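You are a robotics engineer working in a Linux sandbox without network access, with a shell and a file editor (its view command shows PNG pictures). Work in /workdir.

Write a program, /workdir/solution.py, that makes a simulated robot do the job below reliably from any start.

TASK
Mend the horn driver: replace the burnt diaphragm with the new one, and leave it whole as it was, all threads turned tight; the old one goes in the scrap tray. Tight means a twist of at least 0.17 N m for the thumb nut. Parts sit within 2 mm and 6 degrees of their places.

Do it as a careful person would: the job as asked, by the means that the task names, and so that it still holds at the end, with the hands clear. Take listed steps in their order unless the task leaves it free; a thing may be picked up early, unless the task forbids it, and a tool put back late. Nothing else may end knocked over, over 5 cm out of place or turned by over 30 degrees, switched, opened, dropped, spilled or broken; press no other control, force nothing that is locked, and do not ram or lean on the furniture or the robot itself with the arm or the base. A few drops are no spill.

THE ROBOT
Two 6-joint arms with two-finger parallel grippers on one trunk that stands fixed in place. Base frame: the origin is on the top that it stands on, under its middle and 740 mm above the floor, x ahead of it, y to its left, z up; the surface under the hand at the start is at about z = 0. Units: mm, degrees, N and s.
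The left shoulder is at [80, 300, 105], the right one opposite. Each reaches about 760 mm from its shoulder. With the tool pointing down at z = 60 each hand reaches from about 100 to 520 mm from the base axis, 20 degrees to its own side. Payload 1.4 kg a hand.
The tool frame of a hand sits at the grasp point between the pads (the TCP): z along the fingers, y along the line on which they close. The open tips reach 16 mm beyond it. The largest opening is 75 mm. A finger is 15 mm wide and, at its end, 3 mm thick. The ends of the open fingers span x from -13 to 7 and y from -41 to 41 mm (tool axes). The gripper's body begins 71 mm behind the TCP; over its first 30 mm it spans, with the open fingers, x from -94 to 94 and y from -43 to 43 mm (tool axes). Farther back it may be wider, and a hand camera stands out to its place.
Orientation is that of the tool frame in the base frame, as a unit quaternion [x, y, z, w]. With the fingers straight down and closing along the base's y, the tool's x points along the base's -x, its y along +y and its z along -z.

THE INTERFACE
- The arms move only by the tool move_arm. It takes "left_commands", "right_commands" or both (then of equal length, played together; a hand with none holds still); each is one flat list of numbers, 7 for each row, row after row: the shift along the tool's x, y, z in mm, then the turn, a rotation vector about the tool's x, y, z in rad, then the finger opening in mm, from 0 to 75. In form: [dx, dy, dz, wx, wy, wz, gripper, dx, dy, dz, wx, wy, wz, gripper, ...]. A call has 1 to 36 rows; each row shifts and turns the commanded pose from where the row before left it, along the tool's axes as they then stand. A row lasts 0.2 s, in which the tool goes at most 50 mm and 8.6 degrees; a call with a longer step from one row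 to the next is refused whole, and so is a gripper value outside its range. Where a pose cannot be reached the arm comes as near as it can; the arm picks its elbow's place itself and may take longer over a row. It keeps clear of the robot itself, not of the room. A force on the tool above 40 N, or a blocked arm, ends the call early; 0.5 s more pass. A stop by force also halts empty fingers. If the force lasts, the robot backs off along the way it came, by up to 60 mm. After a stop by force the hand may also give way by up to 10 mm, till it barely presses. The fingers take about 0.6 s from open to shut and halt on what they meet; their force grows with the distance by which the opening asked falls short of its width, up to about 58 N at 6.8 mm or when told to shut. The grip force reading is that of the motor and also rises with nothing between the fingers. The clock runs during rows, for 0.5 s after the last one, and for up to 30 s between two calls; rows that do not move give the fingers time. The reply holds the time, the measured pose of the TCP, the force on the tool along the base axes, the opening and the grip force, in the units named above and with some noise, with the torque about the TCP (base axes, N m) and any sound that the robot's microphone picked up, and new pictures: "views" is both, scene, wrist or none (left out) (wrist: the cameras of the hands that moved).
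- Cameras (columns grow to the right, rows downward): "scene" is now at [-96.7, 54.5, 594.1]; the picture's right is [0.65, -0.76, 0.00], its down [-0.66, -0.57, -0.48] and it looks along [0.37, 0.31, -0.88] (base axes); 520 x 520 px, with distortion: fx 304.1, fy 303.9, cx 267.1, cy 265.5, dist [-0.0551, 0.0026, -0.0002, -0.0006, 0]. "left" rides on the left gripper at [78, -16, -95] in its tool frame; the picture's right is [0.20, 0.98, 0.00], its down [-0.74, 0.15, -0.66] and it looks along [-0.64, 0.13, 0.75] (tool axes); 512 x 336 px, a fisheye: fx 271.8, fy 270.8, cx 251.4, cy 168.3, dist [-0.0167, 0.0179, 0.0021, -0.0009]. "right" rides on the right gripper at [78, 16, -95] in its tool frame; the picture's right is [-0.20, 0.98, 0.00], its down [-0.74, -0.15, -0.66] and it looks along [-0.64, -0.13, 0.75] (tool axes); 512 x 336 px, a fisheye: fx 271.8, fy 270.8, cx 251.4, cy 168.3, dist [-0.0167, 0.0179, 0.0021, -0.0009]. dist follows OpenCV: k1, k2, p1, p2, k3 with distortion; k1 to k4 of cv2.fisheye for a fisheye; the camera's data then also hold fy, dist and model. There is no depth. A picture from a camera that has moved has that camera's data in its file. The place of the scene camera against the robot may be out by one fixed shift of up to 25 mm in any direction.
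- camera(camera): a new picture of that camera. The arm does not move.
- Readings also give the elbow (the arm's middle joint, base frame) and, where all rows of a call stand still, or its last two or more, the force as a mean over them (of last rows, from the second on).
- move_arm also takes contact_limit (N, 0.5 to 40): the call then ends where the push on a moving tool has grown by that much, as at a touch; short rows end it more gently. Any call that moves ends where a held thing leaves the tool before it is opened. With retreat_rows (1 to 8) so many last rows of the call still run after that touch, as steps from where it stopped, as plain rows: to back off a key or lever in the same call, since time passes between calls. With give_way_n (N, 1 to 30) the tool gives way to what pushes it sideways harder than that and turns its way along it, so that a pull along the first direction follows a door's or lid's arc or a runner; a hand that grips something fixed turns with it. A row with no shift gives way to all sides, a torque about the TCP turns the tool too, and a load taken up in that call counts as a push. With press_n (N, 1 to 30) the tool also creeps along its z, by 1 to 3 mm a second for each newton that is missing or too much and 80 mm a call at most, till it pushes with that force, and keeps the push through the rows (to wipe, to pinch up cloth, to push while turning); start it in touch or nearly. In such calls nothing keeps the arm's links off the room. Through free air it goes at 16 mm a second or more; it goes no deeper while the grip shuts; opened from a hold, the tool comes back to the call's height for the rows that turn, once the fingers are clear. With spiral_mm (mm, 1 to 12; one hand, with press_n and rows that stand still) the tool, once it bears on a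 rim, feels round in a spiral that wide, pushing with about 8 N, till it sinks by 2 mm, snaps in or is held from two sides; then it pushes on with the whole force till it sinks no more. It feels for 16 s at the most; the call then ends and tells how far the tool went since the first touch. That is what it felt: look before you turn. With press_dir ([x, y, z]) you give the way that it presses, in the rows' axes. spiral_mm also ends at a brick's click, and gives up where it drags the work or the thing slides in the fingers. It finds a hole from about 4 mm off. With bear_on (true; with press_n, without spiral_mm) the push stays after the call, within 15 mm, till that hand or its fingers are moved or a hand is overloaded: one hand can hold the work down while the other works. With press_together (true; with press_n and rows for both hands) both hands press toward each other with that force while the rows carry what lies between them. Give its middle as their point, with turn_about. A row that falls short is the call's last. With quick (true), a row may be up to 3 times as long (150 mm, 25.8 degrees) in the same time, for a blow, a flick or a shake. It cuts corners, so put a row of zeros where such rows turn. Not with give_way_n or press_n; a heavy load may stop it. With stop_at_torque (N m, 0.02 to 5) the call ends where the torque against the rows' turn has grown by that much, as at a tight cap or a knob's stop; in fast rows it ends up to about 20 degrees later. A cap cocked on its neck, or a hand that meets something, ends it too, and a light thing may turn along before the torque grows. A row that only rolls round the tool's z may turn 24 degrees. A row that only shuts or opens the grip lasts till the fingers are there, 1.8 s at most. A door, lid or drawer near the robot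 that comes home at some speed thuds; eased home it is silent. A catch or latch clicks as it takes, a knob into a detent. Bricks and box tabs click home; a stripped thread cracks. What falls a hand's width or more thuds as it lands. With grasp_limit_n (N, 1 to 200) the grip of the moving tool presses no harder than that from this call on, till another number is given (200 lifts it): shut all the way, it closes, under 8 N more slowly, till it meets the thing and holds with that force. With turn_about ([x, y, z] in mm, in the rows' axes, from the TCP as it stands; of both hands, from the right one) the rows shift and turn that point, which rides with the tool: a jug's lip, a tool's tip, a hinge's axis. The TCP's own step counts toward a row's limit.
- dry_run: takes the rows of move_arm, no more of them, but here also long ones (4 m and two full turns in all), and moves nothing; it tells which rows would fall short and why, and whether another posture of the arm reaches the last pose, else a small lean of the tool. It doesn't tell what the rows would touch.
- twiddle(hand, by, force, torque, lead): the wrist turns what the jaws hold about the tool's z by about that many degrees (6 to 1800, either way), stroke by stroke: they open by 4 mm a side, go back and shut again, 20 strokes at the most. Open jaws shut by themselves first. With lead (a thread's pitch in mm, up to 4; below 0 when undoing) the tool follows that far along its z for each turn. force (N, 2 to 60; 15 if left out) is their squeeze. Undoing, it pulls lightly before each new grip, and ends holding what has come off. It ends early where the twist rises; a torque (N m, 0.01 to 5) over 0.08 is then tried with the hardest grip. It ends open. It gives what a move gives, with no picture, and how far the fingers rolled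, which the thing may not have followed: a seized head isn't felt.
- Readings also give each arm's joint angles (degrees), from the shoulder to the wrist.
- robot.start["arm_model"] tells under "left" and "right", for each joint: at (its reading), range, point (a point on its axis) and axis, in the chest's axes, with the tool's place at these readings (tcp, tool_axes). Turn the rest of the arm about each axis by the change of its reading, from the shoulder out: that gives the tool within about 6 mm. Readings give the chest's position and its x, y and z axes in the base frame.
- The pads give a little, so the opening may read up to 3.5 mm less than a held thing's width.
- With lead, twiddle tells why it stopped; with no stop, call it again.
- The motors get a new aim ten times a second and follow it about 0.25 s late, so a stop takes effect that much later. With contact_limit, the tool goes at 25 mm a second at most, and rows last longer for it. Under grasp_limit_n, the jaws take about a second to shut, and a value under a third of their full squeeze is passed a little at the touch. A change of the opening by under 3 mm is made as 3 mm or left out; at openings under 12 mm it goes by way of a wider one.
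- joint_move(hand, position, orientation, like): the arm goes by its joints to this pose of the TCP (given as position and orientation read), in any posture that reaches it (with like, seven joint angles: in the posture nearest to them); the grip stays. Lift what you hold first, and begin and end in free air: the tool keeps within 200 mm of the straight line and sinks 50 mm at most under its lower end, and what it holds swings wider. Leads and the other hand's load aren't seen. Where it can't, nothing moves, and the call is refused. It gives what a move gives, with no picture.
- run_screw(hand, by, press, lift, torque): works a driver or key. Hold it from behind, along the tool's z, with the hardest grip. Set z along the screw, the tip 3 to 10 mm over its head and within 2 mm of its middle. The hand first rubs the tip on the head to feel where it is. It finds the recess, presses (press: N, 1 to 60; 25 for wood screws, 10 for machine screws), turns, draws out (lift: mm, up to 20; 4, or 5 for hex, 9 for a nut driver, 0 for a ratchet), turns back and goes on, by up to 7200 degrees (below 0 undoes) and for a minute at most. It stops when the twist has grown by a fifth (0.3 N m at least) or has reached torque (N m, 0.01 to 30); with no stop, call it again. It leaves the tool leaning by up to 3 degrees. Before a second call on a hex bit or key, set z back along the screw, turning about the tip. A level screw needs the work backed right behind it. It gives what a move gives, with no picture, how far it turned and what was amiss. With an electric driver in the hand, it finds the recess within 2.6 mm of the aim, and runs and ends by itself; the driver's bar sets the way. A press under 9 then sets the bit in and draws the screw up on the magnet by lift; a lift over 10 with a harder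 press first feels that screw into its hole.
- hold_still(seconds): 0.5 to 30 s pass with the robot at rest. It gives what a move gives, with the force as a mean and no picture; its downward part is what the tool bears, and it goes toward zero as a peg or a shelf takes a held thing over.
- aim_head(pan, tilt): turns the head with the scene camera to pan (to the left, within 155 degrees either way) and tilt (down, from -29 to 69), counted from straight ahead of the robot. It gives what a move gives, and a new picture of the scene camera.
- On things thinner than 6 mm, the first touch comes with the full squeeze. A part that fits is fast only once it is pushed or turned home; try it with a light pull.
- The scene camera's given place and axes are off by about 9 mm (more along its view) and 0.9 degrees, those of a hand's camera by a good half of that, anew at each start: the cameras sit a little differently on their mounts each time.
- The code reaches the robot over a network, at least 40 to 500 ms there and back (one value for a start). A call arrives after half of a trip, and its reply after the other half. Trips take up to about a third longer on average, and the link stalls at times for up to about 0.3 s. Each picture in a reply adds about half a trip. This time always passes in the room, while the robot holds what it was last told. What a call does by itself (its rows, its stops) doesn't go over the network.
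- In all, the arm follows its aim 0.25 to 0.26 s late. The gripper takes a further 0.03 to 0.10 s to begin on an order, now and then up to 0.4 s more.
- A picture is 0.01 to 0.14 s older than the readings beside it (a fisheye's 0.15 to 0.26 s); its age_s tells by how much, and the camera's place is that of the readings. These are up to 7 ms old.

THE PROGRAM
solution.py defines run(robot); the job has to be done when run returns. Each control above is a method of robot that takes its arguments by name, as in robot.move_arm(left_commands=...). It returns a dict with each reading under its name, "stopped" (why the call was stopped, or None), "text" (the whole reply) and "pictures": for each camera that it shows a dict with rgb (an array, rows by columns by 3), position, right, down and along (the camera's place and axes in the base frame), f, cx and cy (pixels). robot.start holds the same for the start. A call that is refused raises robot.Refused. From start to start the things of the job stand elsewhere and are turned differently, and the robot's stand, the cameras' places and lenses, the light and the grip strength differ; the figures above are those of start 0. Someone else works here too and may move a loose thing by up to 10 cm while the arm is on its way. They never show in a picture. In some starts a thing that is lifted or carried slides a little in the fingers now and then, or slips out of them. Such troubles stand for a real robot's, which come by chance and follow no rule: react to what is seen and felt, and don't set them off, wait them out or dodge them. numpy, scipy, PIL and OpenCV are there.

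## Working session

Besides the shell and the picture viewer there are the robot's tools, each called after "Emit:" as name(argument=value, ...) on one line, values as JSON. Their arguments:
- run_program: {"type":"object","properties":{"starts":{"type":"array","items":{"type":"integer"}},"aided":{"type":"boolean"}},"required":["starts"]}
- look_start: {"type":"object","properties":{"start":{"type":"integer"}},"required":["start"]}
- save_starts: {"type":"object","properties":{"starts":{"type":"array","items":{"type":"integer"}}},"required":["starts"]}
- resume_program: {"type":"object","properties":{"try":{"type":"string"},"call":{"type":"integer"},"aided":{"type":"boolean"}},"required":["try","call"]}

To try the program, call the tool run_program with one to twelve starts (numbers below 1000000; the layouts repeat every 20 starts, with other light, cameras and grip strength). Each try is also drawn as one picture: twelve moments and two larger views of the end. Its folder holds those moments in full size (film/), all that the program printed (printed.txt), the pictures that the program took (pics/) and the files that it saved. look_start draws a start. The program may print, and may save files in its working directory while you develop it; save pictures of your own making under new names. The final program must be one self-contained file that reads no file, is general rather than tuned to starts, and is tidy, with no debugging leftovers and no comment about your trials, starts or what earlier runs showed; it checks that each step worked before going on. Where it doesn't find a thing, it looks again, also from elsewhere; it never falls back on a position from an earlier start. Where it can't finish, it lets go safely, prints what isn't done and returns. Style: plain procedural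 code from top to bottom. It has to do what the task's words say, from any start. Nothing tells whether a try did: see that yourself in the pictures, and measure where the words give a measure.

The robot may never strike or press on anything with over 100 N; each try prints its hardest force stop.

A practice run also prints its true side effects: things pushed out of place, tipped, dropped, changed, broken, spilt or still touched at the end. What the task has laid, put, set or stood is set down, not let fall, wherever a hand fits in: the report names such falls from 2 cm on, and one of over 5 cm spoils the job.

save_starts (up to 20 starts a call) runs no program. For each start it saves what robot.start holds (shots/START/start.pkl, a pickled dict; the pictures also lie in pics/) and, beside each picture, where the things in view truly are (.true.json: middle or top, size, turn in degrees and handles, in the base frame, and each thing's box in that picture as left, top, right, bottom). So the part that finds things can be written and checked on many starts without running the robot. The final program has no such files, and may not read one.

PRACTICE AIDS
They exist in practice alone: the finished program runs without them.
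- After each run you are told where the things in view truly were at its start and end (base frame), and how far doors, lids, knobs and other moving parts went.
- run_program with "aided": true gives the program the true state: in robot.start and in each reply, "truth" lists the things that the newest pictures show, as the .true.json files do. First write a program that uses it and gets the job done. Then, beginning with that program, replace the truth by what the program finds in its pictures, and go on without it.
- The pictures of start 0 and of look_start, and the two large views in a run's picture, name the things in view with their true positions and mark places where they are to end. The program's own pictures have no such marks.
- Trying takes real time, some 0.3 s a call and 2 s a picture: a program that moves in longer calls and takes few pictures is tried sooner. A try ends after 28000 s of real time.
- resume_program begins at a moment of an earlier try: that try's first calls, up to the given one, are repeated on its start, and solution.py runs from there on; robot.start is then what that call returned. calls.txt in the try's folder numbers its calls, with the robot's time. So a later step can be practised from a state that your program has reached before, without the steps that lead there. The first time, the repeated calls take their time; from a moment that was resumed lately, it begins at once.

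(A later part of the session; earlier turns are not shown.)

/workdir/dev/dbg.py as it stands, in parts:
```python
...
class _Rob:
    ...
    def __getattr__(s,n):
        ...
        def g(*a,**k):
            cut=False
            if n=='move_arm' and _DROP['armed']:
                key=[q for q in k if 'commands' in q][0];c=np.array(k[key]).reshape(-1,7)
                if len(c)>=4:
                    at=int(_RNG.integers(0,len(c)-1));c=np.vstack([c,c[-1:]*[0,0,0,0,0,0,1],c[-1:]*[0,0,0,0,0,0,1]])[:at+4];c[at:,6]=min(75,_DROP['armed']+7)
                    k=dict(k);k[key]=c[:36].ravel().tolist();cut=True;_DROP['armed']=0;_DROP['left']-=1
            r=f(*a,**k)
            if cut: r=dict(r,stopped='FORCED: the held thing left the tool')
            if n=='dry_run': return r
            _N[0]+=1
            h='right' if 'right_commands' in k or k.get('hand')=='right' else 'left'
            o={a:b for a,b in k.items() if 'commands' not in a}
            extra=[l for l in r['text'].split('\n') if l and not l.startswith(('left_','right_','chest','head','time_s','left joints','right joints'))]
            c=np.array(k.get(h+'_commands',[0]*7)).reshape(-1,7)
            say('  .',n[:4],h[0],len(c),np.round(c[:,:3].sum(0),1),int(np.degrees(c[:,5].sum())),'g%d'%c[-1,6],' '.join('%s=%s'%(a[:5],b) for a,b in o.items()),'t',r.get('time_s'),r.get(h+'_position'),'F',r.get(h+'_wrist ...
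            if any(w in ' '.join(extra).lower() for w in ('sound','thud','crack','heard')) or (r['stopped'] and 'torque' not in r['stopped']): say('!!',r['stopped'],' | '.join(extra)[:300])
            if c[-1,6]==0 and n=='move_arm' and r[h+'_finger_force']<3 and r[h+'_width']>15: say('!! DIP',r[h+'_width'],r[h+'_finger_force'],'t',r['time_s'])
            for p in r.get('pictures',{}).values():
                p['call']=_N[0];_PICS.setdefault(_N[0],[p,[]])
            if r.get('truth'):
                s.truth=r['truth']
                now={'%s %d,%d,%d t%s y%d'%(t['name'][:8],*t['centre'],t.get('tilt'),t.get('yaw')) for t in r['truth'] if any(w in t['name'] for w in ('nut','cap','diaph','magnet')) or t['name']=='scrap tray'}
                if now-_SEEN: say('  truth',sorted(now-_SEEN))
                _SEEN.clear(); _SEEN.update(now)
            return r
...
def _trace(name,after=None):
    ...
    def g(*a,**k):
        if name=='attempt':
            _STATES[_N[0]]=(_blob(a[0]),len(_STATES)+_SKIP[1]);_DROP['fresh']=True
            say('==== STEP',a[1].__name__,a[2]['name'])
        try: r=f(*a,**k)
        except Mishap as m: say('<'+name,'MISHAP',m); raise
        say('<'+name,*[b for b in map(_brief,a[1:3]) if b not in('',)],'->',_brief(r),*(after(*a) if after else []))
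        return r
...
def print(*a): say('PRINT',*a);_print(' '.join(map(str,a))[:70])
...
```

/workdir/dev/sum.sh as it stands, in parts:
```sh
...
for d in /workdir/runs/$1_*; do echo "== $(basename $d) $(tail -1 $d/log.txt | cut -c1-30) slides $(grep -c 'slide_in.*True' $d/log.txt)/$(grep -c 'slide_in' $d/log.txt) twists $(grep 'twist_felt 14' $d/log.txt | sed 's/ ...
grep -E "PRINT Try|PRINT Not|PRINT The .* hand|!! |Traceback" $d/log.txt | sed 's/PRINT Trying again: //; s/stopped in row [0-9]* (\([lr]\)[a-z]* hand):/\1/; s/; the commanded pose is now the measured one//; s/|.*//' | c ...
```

Emit:
run_program(starts=[23,34,1000,1002,1005,1011], aided=true)

```text
start 23: the program ran to its end; ended at 1091 s after 628 calls; force stops 0; side effects: none; picture: runs/021_start23/film.png
truly, at the start (base frame, mm): new diaphragm middle [288.0, -214.0, 27.0], turned -30.0 degrees; driver back cap middle [271.0, 105.0, 80.0], turned -90.0 degrees; thumb nut middle [229.0, 105.0, 86.0], turned -90.0 degrees; thumb nut middle [313.0, 57.0, 86.0], turned -90.0 degrees; thumb nut middle [313.0, 153.0, 86.0], turned -90.0 degrees; scrap tray inside top [255.0, 260.0, 20.0], turned -90.0 degrees; yellow patch plug middle [413.0, -394.0, 7.0], turned 0.0 degrees; green patch plug middle [413.0, 414.0, 7.0], turned 180.0 degrees; yellow patch plug middle [327.0, -394.0, 7.0], turned 0.0 degrees; scrap tray middle [255.0, 260.0, 29.0], turned -90.0 degrees; green patch plug middle [327.0, 414.0, 7.0], turned -180.0 degrees; driver leaflet middle [585.0, 263.0, 133.0], turned -85.0 degrees; blue patch plug middle [288.0, -394.0, 7.0], turned 0.0 degrees; red patch plug middle [288.0, 414.0, 7.0], turned 180.0 degrees; horn driver magnet middle [285.0,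 105.0, 49.0], turned -90.0 degrees; yellow patch lead middle [370.0, -500.0, 3.0]
truly, at the end (base frame, mm): driver back cap middle [270.0, 105.0, 79.0], turned -90.0 degrees; thumb nut middle [229.0, 105.0, 86.0], turned 33.0 degrees; thumb nut middle [313.0, 57.0, 86.0], turned 99.0 degrees; thumb nut middle [313.0, 154.0, 86.0], turned 32.0 degrees; burnt diaphragm middle [258.0, 259.0, 31.0], turned -52.0 degrees; scrap tray inside top [255.0, 260.0, 20.0], turned -90.0 degrees; yellow patch plug middle [413.0, -394.0, 7.0], turned 0.0 degrees; yellow patch plug middle [327.0, -394.0, 7.0], turned 0.0 degrees; scrap tray middle [255.0, 260.0, 29.0], turned -90.0 degrees; green patch plug middle [413.0, 414.0, 7.0], turned 180.0 degrees; driver leaflet middle [585.0, 263.0, 133.0], turned -85.0 degrees; blue patch plug middle [288.0, -394.0, 7.0], turned 0.0 degrees; green patch plug middle [327.0, 414.0, 7.0], turned -180.0 degrees; red patch plug middle [288.0, 414.0, 7.0], turned 180.0 degrees; horn driver magnet middle [285.0, 105.0, 49.0], turned -90.0 degrees; yellow patch lead middle [370.0, -500.0, 3.0]
The horn driver is mended.

start 34: the program ran to its end; ended at 926 s after 612 calls; force stops 0; side effects: none; picture: runs/021_start34/film.png
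truly, at the start (base frame, mm): new diaphragm middle [296.0, -203.0, 27.0], turned 119.0 degrees; driver back cap middle [271.0, 105.0, 80.0], turned -90.0 degrees; thumb nut middle [229.0, 105.0, 86.0], turned -90.0 degrees; thumb nut middle [313.0, 57.0, 86.0], turned -90.0 degrees; thumb nut middle [313.0, 153.0, 86.0], turned -90.0 degrees; scrap tray inside top [255.0, 260.0, 20.0], turned -90.0 degrees; yellow patch plug middle [413.0, -394.0, 7.0], turned 0.0 degrees; green patch plug middle [413.0, 414.0, 7.0], turned 180.0 degrees; scrap tray middle [255.0, 260.0, 29.0], turned -90.0 degrees; yellow patch plug middle [327.0, -394.0, 7.0], turned 0.0 degrees; green patch plug middle [327.0, 414.0, 7.0], turned -180.0 degrees; blue patch plug middle [288.0, -394.0, 7.0], turned 0.0 degrees; driver leaflet middle [597.0, 291.0, 133.0], turned -91.0 degrees; red patch plug middle [288.0, 414.0, 7.0], turned 180.0 degrees; horn driver magnet middle [285.0, 105.0, 49.0], turned -90.0 degrees; yellow patch lead middle [370.0, -500.0, 3.0]
truly, at the end (base frame, mm): driver back cap middle [271.0, 105.0, 79.0], turned -90.0 degrees; thumb nut middle [229.0, 105.0, 86.0], turned 31.0 degrees; thumb nut middle [313.0, 56.0, 86.0], turned 22.0 degrees; thumb nut middle [313.0, 153.0, 86.0], turned 8.0 degrees; burnt diaphragm middle [261.0, 259.0, 31.0], turned -45.0 degrees; scrap tray inside top [255.0, 260.0, 20.0], turned -90.0 degrees; yellow patch plug middle [413.0, -394.0, 7.0], turned 0.0 degrees; green patch plug middle [413.0, 414.0, 7.0], turned 180.0 degrees; yellow patch plug middle [327.0, -394.0, 7.0], turned 0.0 degrees; green patch plug middle [327.0, 414.0, 7.0], turned -180.0 degrees; scrap tray middle [255.0, 260.0, 29.0], turned -90.0 degrees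; driver leaflet middle [597.0, 291.0, 133.0], turned -91.0 degrees; blue patch plug middle [288.0, -394.0, 7.0], turned 0.0 degrees; red patch plug middle [288.0, 414.0, 7.0], turned 180.0 degrees; yellow patch lead middle [370.0, -500.0, 3.0]; green patch lead middle [370.0, 520.0, 3.0]
The horn driver is mended.

start 1000: the program ran to its end; ended at 1594 s after 1054 calls; force stops 0; side effects: hd nut2 is still touched; picture: runs/021_start1000/film.png
truly, at the start (base frame, mm): new diaphragm middle [170.0, 98.0, 18.0], turned 153.0 degrees; driver back cap middle [271.0, 305.0, 80.0], turned -90.0 degrees; thumb nut middle [229.0, 305.0, 86.0], turned -90.0 degrees; thumb nut middle [313.0, 257.0, 86.0], turned -90.0 degrees; thumb nut middle [313.0, 353.0, 86.0], turned -90.0 degrees; scrap tray inside top [255.0, 460.0, 20.0], turned -90.0 degrees; yellow patch lead middle [370.0, -300.0, 3.0]; horn driver magnet middle [285.0, 305.0, 49.0], turned -90.0 degrees; yellow patch plug middle [413.0, -194.0, 7.0], turned 0.0 degrees; driver board middle [315.0, 210.0, 12.0], turned -90.0 degrees; yellow patch plug middle [327.0, -194.0, 7.0], turned 0.0 degrees; blue patch plug middle [288.0, -194.0, 7.0], turned 0.0 degrees; blue patch lead middle [245.0, -300.0, 3.0]; scrap tray middle [255.0, 460.0, 29.0], turned -90.0 degrees; blue patch plug middle [202.0, -194.0, 7.0], turned 0.0 degrees; driver leaflet middle [587.0, 500.0, 133.0], turned -87.0 degrees
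truly, at the end (base frame, mm): driver back cap middle [270.0, 306.0, 80.0], turned -90.0 degrees; thumb nut middle [313.0, 256.0, 86.0], turned 19.0 degrees; thumb nut middle [287.0, 135.0, 121.0], turned -118.0 degrees; yellow patch lead middle [370.0, -300.0, 3.0]; driver board middle [315.0, 210.0, 12.0], turned -90.0 degrees; yellow patch plug middle [413.0, -194.0, 7.0], turned 0.0 degrees; yellow patch plug middle [327.0, -194.0, 7.0], turned 0.0 degrees; blue patch plug middle [288.0, -194.0, 7.0], turned 0.0 degrees; horn driver magnet middle [285.0, 305.0, 49.0], turned -90.0 degrees; blue patch lead middle [245.0, -300.0, 3.0]; blue patch plug middle [202.0, -194.0, 7.0], turned 0.0 degrees
Trying again: the thumb nut slipped out of the fingers
Trying again: the thumb nut slipped out of the fingers
Trying again: the thumb nut slipped out of the fingers
Trying again: the back cap slipped out of the fingers
Trying again: the burnt diaphragm slipped out of the fingers
Trying again: the new diaphragm slipped out of the fingers
Trying again: the driver is not where it was
Trying again: the thumb nut slipped out of the fingers
Trying again: the thumb nut is not where it was
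Trying again: the thumb nut was not found
Trying again: a thumb nut does not catch its thread
Trying again: no place was found for the thumb nut
Trying again: no place was found for the thumb nut
Trying again: no place was found for the thumb nut
Trying again: no place was found for the thumb nut
The left hand is not clear: no place was found for the thumb nut
Not done: screw on thumb nut 2; screw on thumb nut 1; tighten thumb nu

start 1002: the program ran to its end; ended at 1365 s after 608 calls; force stops 0; side effects: none; picture: runs/021_start1002/film.png
truly, at the start (base frame, mm): new diaphragm middle [290.0, -211.0, 27.0], turned 120.0 degrees; driver back cap middle [271.0, 105.0, 80.0], turned -90.0 degrees; thumb nut middle [229.0, 105.0, 86.0], turned -90.0 degrees; thumb nut middle [313.0, 57.0, 86.0], turned -90.0 degrees; thumb nut middle [313.0, 153.0, 86.0], turned -90.0 degrees; scrap tray inside top [255.0, 260.0, 20.0], turned -90.0 degrees; yellow patch plug middle [413.0, -394.0, 7.0], turned 0.0 degrees; green patch plug middle [413.0, 414.0, 7.0], turned 180.0 degrees; scrap tray middle [255.0, 260.0, 29.0], turned -90.0 degrees; yellow patch plug middle [327.0, -394.0, 7.0], turned 0.0 degrees; driver leaflet middle [571.0, 351.0, 133.0], turned -89.0 degrees; green patch plug middle [327.0, 414.0, 7.0], turned -180.0 degrees; blue patch plug middle [288.0, -394.0, 7.0], turned 0.0 degrees; red patch plug middle [288.0, 414.0, 7.0], turned 180.0 degrees; horn driver magnet middle [285.0, 105.0, 49.0], turned -90.0 degrees; yellow patch lead middle [370.0, -500.0, 3.0]
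truly, at the end (base frame, mm): new diaphragm middle [255.0, -36.0, 27.0], turned -80.0 degrees; driver back cap middle [271.0, 105.0, 80.0], turned -90.0 degrees; thumb nut middle [233.0, 14.0, 29.0], turned -96.0 degrees; thumb nut middle [293.0, 59.0, 81.0], turned 87.0 degrees; thumb nut middle [374.0, 228.0, 29.0], turned -65.0 degrees; scrap tray inside top [255.0, 260.0, 20.0], turned -90.0 degrees; yellow patch plug middle [413.0, -394.0, 7.0], turned 0.0 degrees; yellow patch plug middle [327.0, -394.0, 7.0], turned 0.0 degrees; scrap tray middle [255.0, 260.0, 29.0], turned -90.0 degrees; driver leaflet middle [589.0, 349.0, 133.0], turned -86.0 degrees; blue patch plug middle [288.0, -394.0, 7.0], turned 0.0 degrees; yellow patch lead middle [370.0, -500.0, 3.0]; horn driver magnet middle [285.0, 105.0, 49.0], turned -90.0 degrees; blue patch plug middle [202.0, -394.0, 7.0], turned 0.0 degrees; blue patch lead middle [245.0, -500.0, 3.0]; driver board middle [315.0, 10.0, 12.0], turned -90.0 degrees
Trying again: the new diaphragm slipped out of the fingers
Trying again: the thumb nut slipped out of the fingers
Trying again: the thumb nut slipped out of the fingers
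Trying again: the thumb nut was not found
Trying again: the thumb nut was not found
Trying again: the thumb nut was not found
Trying again: the thumb nut was not found
Trying again: the thumb nut was not found
Trying again: the thumb nut was not found
Trying again: the thumb nut is not where it was
Not done: take off thumb nut 3; take off the back cap; lay the burnt d

start 1005: the program ran to its end; ended at 1577 s after 1117 calls; force stops 0; side effects: hd nut1 is still touched; picture: runs/021_start1005/film.png
truly, at the start (base frame, mm): new diaphragm middle [202.0, 170.0, 27.0], turned 171.0 degrees; driver back cap middle [271.0, 305.0, 80.0], turned -90.0 degrees; thumb nut middle [229.0, 305.0, 86.0], turned -90.0 degrees; thumb nut middle [313.0, 257.0, 86.0], turned -90.0 degrees; thumb nut middle [313.0, 353.0, 86.0], turned -90.0 degrees; scrap tray inside top [255.0, 460.0, 20.0], turned -90.0 degrees; yellow patch lead middle [370.0, -300.0, 3.0]; horn driver magnet middle [285.0, 305.0, 49.0], turned -90.0 degrees; yellow patch plug middle [413.0, -194.0, 7.0], turned 0.0 degrees; driver board middle [315.0, 210.0, 12.0], turned -90.0 degrees; yellow patch plug middle [327.0, -194.0, 7.0], turned 0.0 degrees; blue patch plug middle [288.0, -194.0, 7.0], turned 0.0 degrees; blue patch lead middle [245.0, -300.0, 3.0]; driver leaflet middle [579.0, 431.0, 133.0], turned -87.0 degrees; scrap tray middle [255.0, 460.0, 29.0], turned -90.0 degrees; blue patch plug middle [202.0, -194.0, 7.0], turned 0.0 degrees
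truly, at the end (base frame, mm): driver back cap middle [271.0, 303.0, 80.0], turned -90.0 degrees; thumb nut middle [286.0, 78.0, 29.0], turned -105.0 degrees; thumb nut middle [337.0, 177.0, 128.0], turned -17.0 degrees; thumb nut middle [257.0, 121.0, 29.0], turned -125.0 degrees; driver board middle [315.0, 210.0, 12.0], turned -90.0 degrees; yellow patch lead middle [370.0, -300.0, 3.0]; yellow patch plug middle [413.0, -194.0, 7.0], turned 0.0 degrees; horn driver magnet middle [285.0, 304.0, 49.0], turned -90.0 degrees; yellow patch plug middle [327.0, -194.0, 7.0], turned 0.0 degrees; blue patch plug middle [288.0, -194.0, 7.0], turned 0.0 degrees; blue patch lead middle [245.0, -300.0, 3.0]; blue patch plug middle [202.0, -194.0, 7.0], turned 0.0 degrees; scrap tray middle [255.0, 460.0, 29.0], turned -90.0 degrees; driver leaflet middle [579.0, 431.0, 133.0], turned -87.0 degrees
Trying again: the thumb nut slipped out of the fingers
Trying again: no place was found for the thumb nut
Trying again: no place was found for the thumb nut
Trying again: no place was found for the thumb nut
Trying again: no place was found for the thumb nut
Trying again: the thumb nut is not where it was
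Trying again: the thumb nut slipped out of the fingers
Trying again: the new diaphragm slipped out of the fingers
Trying again: the thumb nut slipped out of the fingers
Trying again: a thumb nut does not catch its thread
Trying again: a thumb nut does not catch its thread
Trying again: a thumb nut does not catch its thread
Trying again: a thumb nut does not catch its thread
Trying again: a thumb nut does not catch its thread
Trying again: a thumb nut does not catch its thread
Trying again: a thumb nut does not catch its thread
The left hand is not clear: no place was found for the thumb nut
Not done: screw on thumb nut 3; screw on thumb nut 2; screw on thumb n

start 1011: the program ran to its end; ended at 914 s after 671 calls; force stops 1, the hardest at 41 N; side effects: none; picture: runs/021_start1011/film.png
truly, at the start (base frame, mm): new diaphragm middle [307.0, -202.0, 27.0], turned 131.0 degrees; driver back cap middle [271.0, 105.0, 80.0], turned -90.0 degrees; thumb nut middle [229.0, 105.0, 86.0], turned -90.0 degrees; thumb nut middle [313.0, 57.0, 86.0], turned -90.0 degrees; thumb nut middle [313.0, 153.0, 86.0], turned -90.0 degrees; scrap tray inside top [255.0, 260.0, 20.0], turned -90.0 degrees; yellow patch plug middle [413.0, -394.0, 7.0], turned 0.0 degrees; green patch plug middle [413.0, 414.0, 7.0], turned 180.0 degrees; yellow patch plug middle [327.0, -394.0, 7.0], turned 0.0 degrees; scrap tray middle [255.0, 260.0, 29.0], turned -90.0 degrees; driver leaflet middle [571.0, 344.0, 133.0], turned -88.0 degrees; green patch plug middle [327.0, 414.0, 7.0], turned -180.0 degrees; blue patch plug middle [288.0, -394.0, 7.0], turned 0.0 degrees; red patch plug middle [288.0, 414.0, 7.0], turned 180.0 degrees; horn driver magnet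 middle [285.0, 105.0, 49.0], turned -90.0 degrees; yellow patch lead middle [370.0, -500.0, 3.0]
truly, at the end (base frame, mm): new diaphragm middle [237.0, 17.0, 27.0], turned -161.0 degrees; driver back cap middle [278.0, 95.0, 93.0], turned -90.0 degrees; thumb nut middle [384.0, 165.0, 29.0], turned 4.0 degrees; thumb nut middle [230.0, -86.0, 29.0], turned 59.0 degrees; thumb nut middle [397.0, 110.0, 29.0], turned 12.0 degrees; burnt diaphragm middle [286.0, 105.0, 73.0], turned -91.0 degrees; scrap tray inside top [255.0, 260.0, 20.0], turned -90.0 degrees; horn driver magnet middle [285.0, 105.0, 49.0], turned -90.0 degrees; driver board middle [315.0, 10.0, 12.0], turned -90.0 degrees; yellow patch plug middle [413.0, -394.0, 7.0], turned 0.0 degrees; yellow patch plug middle [327.0, -394.0, 7.0], turned 0.0 degrees; blue patch plug middle [288.0, -394.0, 7.0], turned 0.0 degrees; scrap tray middle [255.0, 260.0, 29.0], turned -90.0 degrees; yellow patch lead middle [370.0, -500.0, 3.0]; blue patch plug middle [202.0, -394.0, 7.0], turned 0.0 degrees; blue patch lead middle [245.0, -500.0, 3.0]
Trying again: the new diaphragm slipped out of the fingers
Trying again: the new diaphragm slipped out of the fingers
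Trying again: the thumb nut slipped out of the fingers
Trying again: stopped in row 1 (left hand): the force on the tool chan
Trying again: stopped in row 1 (left hand): the force on the tool pass
Trying again: the fingers missed the thumb nut
Trying again: the fingers missed the thumb nut
Trying again: the fingers missed the thumb nut
Trying again: the fingers missed the thumb nut
Trying again: the thumb nut slipped out of the fingers
Trying again: the thumb nut slipped out of the fingers
Trying again: the thumb nut slipped out of the fingers
Trying again: no place was found for the thumb nut
Trying again: the thumb nut is not where it was
Trying again: the back cap slipped out of the fingers
rt['fitted']: say('grasp',arm['name'],part['name'],_brief(part['pose']),'grip',_brief(best_grip(job,arm,part,part['pose'])))
                                                                                                   ~~~~~~~~~^^^^^^^^^^^^^^^^^^^^^^^^^^^
  File "solution.py", line 1069, in best_grip
    return next((grips[k] for k in freest(job, arm, part, lowest(part, pose), hands, -10, np.array(costs))), None)
  File "solution.py", line 1069, in <genexpr>
    return next((grips[k] for k in freest(job, arm, part, lowest(part, pose), hands, -10, np.array(costs))), None)
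                                   ~~~~~~^^^^^^^^^^^^^^^^^^^^^^^^^^^^^^^^^^^^^^^^^^^^^^^^^^^^^^^^^^^^^^^^^
  File "solution.py", line 1036, in freest
    if room[k] > needed and twists[k] < 100 and reaches(arm, hands[k]) and clear_of_body(arm, hands[k]):
       ~~~~^^^
TypeError: 'float' object is not subscriptable
```

```bash
cd /workdir; cat > dev/rec.py <<'E'
# rec.py RUN [from to]: high-level story of the recoveries
import sys,re
a=sys.argv[1:];lo,hi=(int(a[1]),int(a[2])) if len(a)>1 else (0,1e9)
on=len(a)>1;out=[];last=None;want=False
for l in open(f'/workdir/runs/{a[0]}/log.txt'):
    m=re.match(r'\[(\d+)\] (.*)',l.rstrip())
    if not m: continue
    n,t=int(m[1]),m[2].replace(', ',',').replace('thumb nut','nut').replace('thumb nu','nut').replace(' diaphragm','')
    if t.startswith('==== STEP') and len(a)==1: on=False
    if t.startswith('PRINT Try'): on=True
    if t.startswith('  truth'):
        last=t[8:]
        if want and lo<=n<=hi: out.append('%d T%s'%(n,last));want=False
        continue
    if 'left the tool' in t and t.startswith('!!'): want=True;continue
    if not on or not lo<=n<=hi or t.startswith('  ') or 'MISHAP' in t or t.startswith(('<locate','<lower','<let_go','<best_release','<comes','<measure','<see_seated','hold','<twist')): continue
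    t=re.sub(r'(-?\d+)\.\d+',r'\1',t).replace('PRINT Trying again: ','** ').replace('left ','').replace(' -> ','>')
    t=re.sub(r'<take_hold .*?None (\S+) pitch (\d+).*',r'hold p\2',t);t=re.sub(r'<put_down \S+','put',t).replace('<part_in','in')
    if t.startswith('put'): t+=' T'+last
    out.append('%d %s'%(n,t[:90]))
res=[]
for o in out:
    if res and o.endswith('>None') and o.split(' ',1)[1].startswith('in') and res[-1].rstrip('.').endswith('>None'): res[-1]+='.'
    else: res.append(o)
print(' | '.join(res))
E
python3 dev/rec.py 021_start1000
```

```text
48 T['nut 327,378,29 t0 y164'] | 48 ** the nut slipped out of the fingers | 52 in nut>[331,382,15]/17 | 52 grasp nut [331,382,15]/17 grip [0,203,0] | 64 hold p17 | 86 put T['nut 353,395,29 t0 y166'] | 91 in nut>[350,395,15]/0 | 91 grasp nut [350,395,15]/0 grip [0,0,0] | 99 hold p0 | 116 put T['nut 356,392,29 t0 y166'] | 118 <attempt take_off nut>True | 152 T['nut 352,356,29 t0 y-36'] | 152 ** the nut slipped out of the fingers | 155 in nut>[349,354,17]/5 | 155 grasp nut [349,354,17]/5 grip [0,391,0] | 171 hold p6 | 187 put T['nut 384,352,29 t0 y-96'] | 189 <attempt take_off nut>True | 223 T['nut 400,212,28 t90 y61'] | 223 ** the nut slipped out of the fingers | 226 in nut>[410,204,25]/92 | 228 in nut>[409,205,26]/88 | 228 grasp nut [409,205,26]/88 grip [2,180,0] | 241 hold p91 | 259 put T['nut 401,218,28 t90 y119'] | 264 in nut>None | 267 in nut>[410,224,28]/90 | 267 grasp nut [410,224,28]/90 grip [2,180,-42] | 279 hold p44 | 298 put T['nut 387,204,29 t0 y-80'] | 305 in nut>[384,206,17]/0 | 305 grasp nut [384,206,17]/0 grip [0,345,0] | 314 hold p1 | 336 put T['nut 388,203,29 t0 y-80'] | 339 <attempt take_off nut>True | 350 T['driver b 266,262,85 t12 y-101'] | 350 ** the back cap slipped out of the fingers | 353 in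 back cap>[278,264,73]/11 | 355 in back cap>[278,265,73]/12 | 355 grasp back cap [278,265,73]/12 grip [0,-48,12] | 367 hold p4 | 382 put T['driver b 273,187,28 t0 y-119'] | 385 <attempt take_off back cap>True | 396 T['burnt di 278,355,79 t0 y-76'] | 396 ** the burnt slipped out of the fingers | 399 in burnt>[277,358,67]/0 | 401 in burnt>[277,357,67]/0 | 402 <tray_in [200,324,235]/139 [277,357,78]>[259,456,0]/0 | 404 in burnt>[278,357,67]/1 | 404 grasp burnt [278,357,67]/1 grip [0,15,0] | 412 hold p1 | 416 <tray_in [194,394,239]/138 [254,466,0]>[257,463,0]/0 | 420 <tray_in [175,450,218]/140 [257,463,0]>[257,463,0]/0 | 423 <tray_in [173,450,184]/140 [257,463,0]>[254,463,0]/0 | 435 put T['burnt di 259,461,31 t0 y-91'] | 437 <attempt scrap burnt>True | 450 T['new diap 233,187,30 t13 y20'] | 450 ** the new slipped out of the fingers | 453 in new>[233,188,12]/7 | 455 in new>[232,192,21]/13 | 455 grasp new [232,192,21]/13 grip [0,37,-13] | 464 hold p6 | 483 <bring_to_seat new 0>True | 488 <attempt fit_part new>True | 568 ** the driver is not where it was | 572 <find_driver>None | 605 <attempt screw_on nut>True | 623 T['nut 336,373,28 t90 y-52'] | 623 ** the nut slipped out of the fingers | 626 in nut>None.... | 641 in nut>[345,378,23]/83 | 643 in nut>None | 645 in nut>[318,372,28]/88 | 647 in nut>None.. | 653 in nut>[293,478,34]/112 | 655 in nut>[278,424,10]/87 | 657 in nut>None | 661 in nut>[152,238,11]/60 | 661 grasp nut [152,238,11]/60 grip [2,0,-20] | 665 ** the nut is not where it was | 668 in nut>None. | 674 in nut>[318,371,30]/87 | 676 in nut>None.. | 683 in nut>[215,497,16]/108 | 685 in nut>None..... | 699 in nut>[480,353,22]/46 | 701 in nut>[327,374,17]/22 | 703 in nut>None...... | 730 ** the nut was not found | 733 in nut>[331,379,16]/0 | 733 grasp nut [331,379,16]/0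 grip [0,45,0] | 741 hold p0 | 771 <slide_in nut goal>False | 771 <bring_to_seat nut 105>False | 789 <slide_in nut goal>True | 789 <bring_to_seat nut 105>True | 810 <bring_to_seat nut 105>False | 812 ** a nut does not catch its thread | 824 put T['nut 401,355,120 t83 y-74'] | 836 put T['nut 403,261,122 t82 y-103'] | 849 put T['nut 402,328,120 t82 y-88'] | 860 put T['nut 390,238,122 t82 y-118'] | 860 ** no place was found for the nut | 872 put T['nut 418,207,114 t82 y-103'] | 884 put T['nut 394,190,118 t83 y-133'] | 896 put T['nut 363,189,116 t82 y-148'] | 909 put T['nut 422,185,108 t82 y-103'] | 909 ** no place was found for the nut | 922 put T['nut 396,144,111 t81 y-118'] | 935 put T['nut 423,137,84 t82 y-118'] | 947 put T['nut 373,156,123 t81 y-103'] | 958 put T['nut 385,121,112 t82 y-118'] | 958 ** no place was found for the nut | 971 put T['nut 360,84,114 t81 y-118'] | 982 put T['nut 342,104,121 t82 y-118'] | 993 put T['nut 334,128,121 t81 y-118'] | 1006 put T['nut 334,75,122 t82 y-133'] | 1006 ** no place was found for the nut | 1006 <attempt screw_on nut>False | 1017 put T['nut 290,79,121 t81 y-133'] | 1028 put T['nut 290,106,121 t82 y-133'] | 1039 put T['nut 268,91,120 t82 y-133'] | 1050 put T['nut 287,135,120 t82 y-118'] | 1050 PRINT The hand is not clear: no place was found for the nut | 1050 PRINT Not done: screw on nut 2; screw on nut 1; tighten nut 1; tighten nut 2; tighten nut  | 1050 real time 2960
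```

```bash
cd /workdir && wc -l src/*.py && ls runs | tail -30 && ls dev
```

```text
  173 src/a_geom.py
  216 src/b_fit.py
   98 src/c_find.py
  238 src/d_arm.py
  277 src/e_see.py
  299 src/f_handle.py
  163 src/g_nuts.py
   86 src/z_main.py
 1550 total
015_start7
016_start2
017_start2
018_start0
018_start12
018_start13
018_start3
018_start5
018_start6
018_start8
018_start9
019_start8
020_start21
020_start22
020_start23
020_start24
020_start26
020_start28
020_start31
020_start33
020_start34
020_start36
020_start37
020_start39
021_start1000
021_start1002
021_start1005
021_start1011
021_start23
021_start34
base.py
build.sh
crop.py
dbg.py
e1.py
e2.py
e3.py
e4.py
e5.py
e6.py
e7.py
edge.py
fing.pkl
lib.py
lint.py
log.sh
mont.py
rec.py
show.py
src_020
sub.py
sum.sh
t1.py
t10.py
t11.py
t2.py
t20.py
t21.py
t22.py
t3.py
t4.py
t5.py
t6.py
t7.py
t8.py
t9.py
vis.py
```

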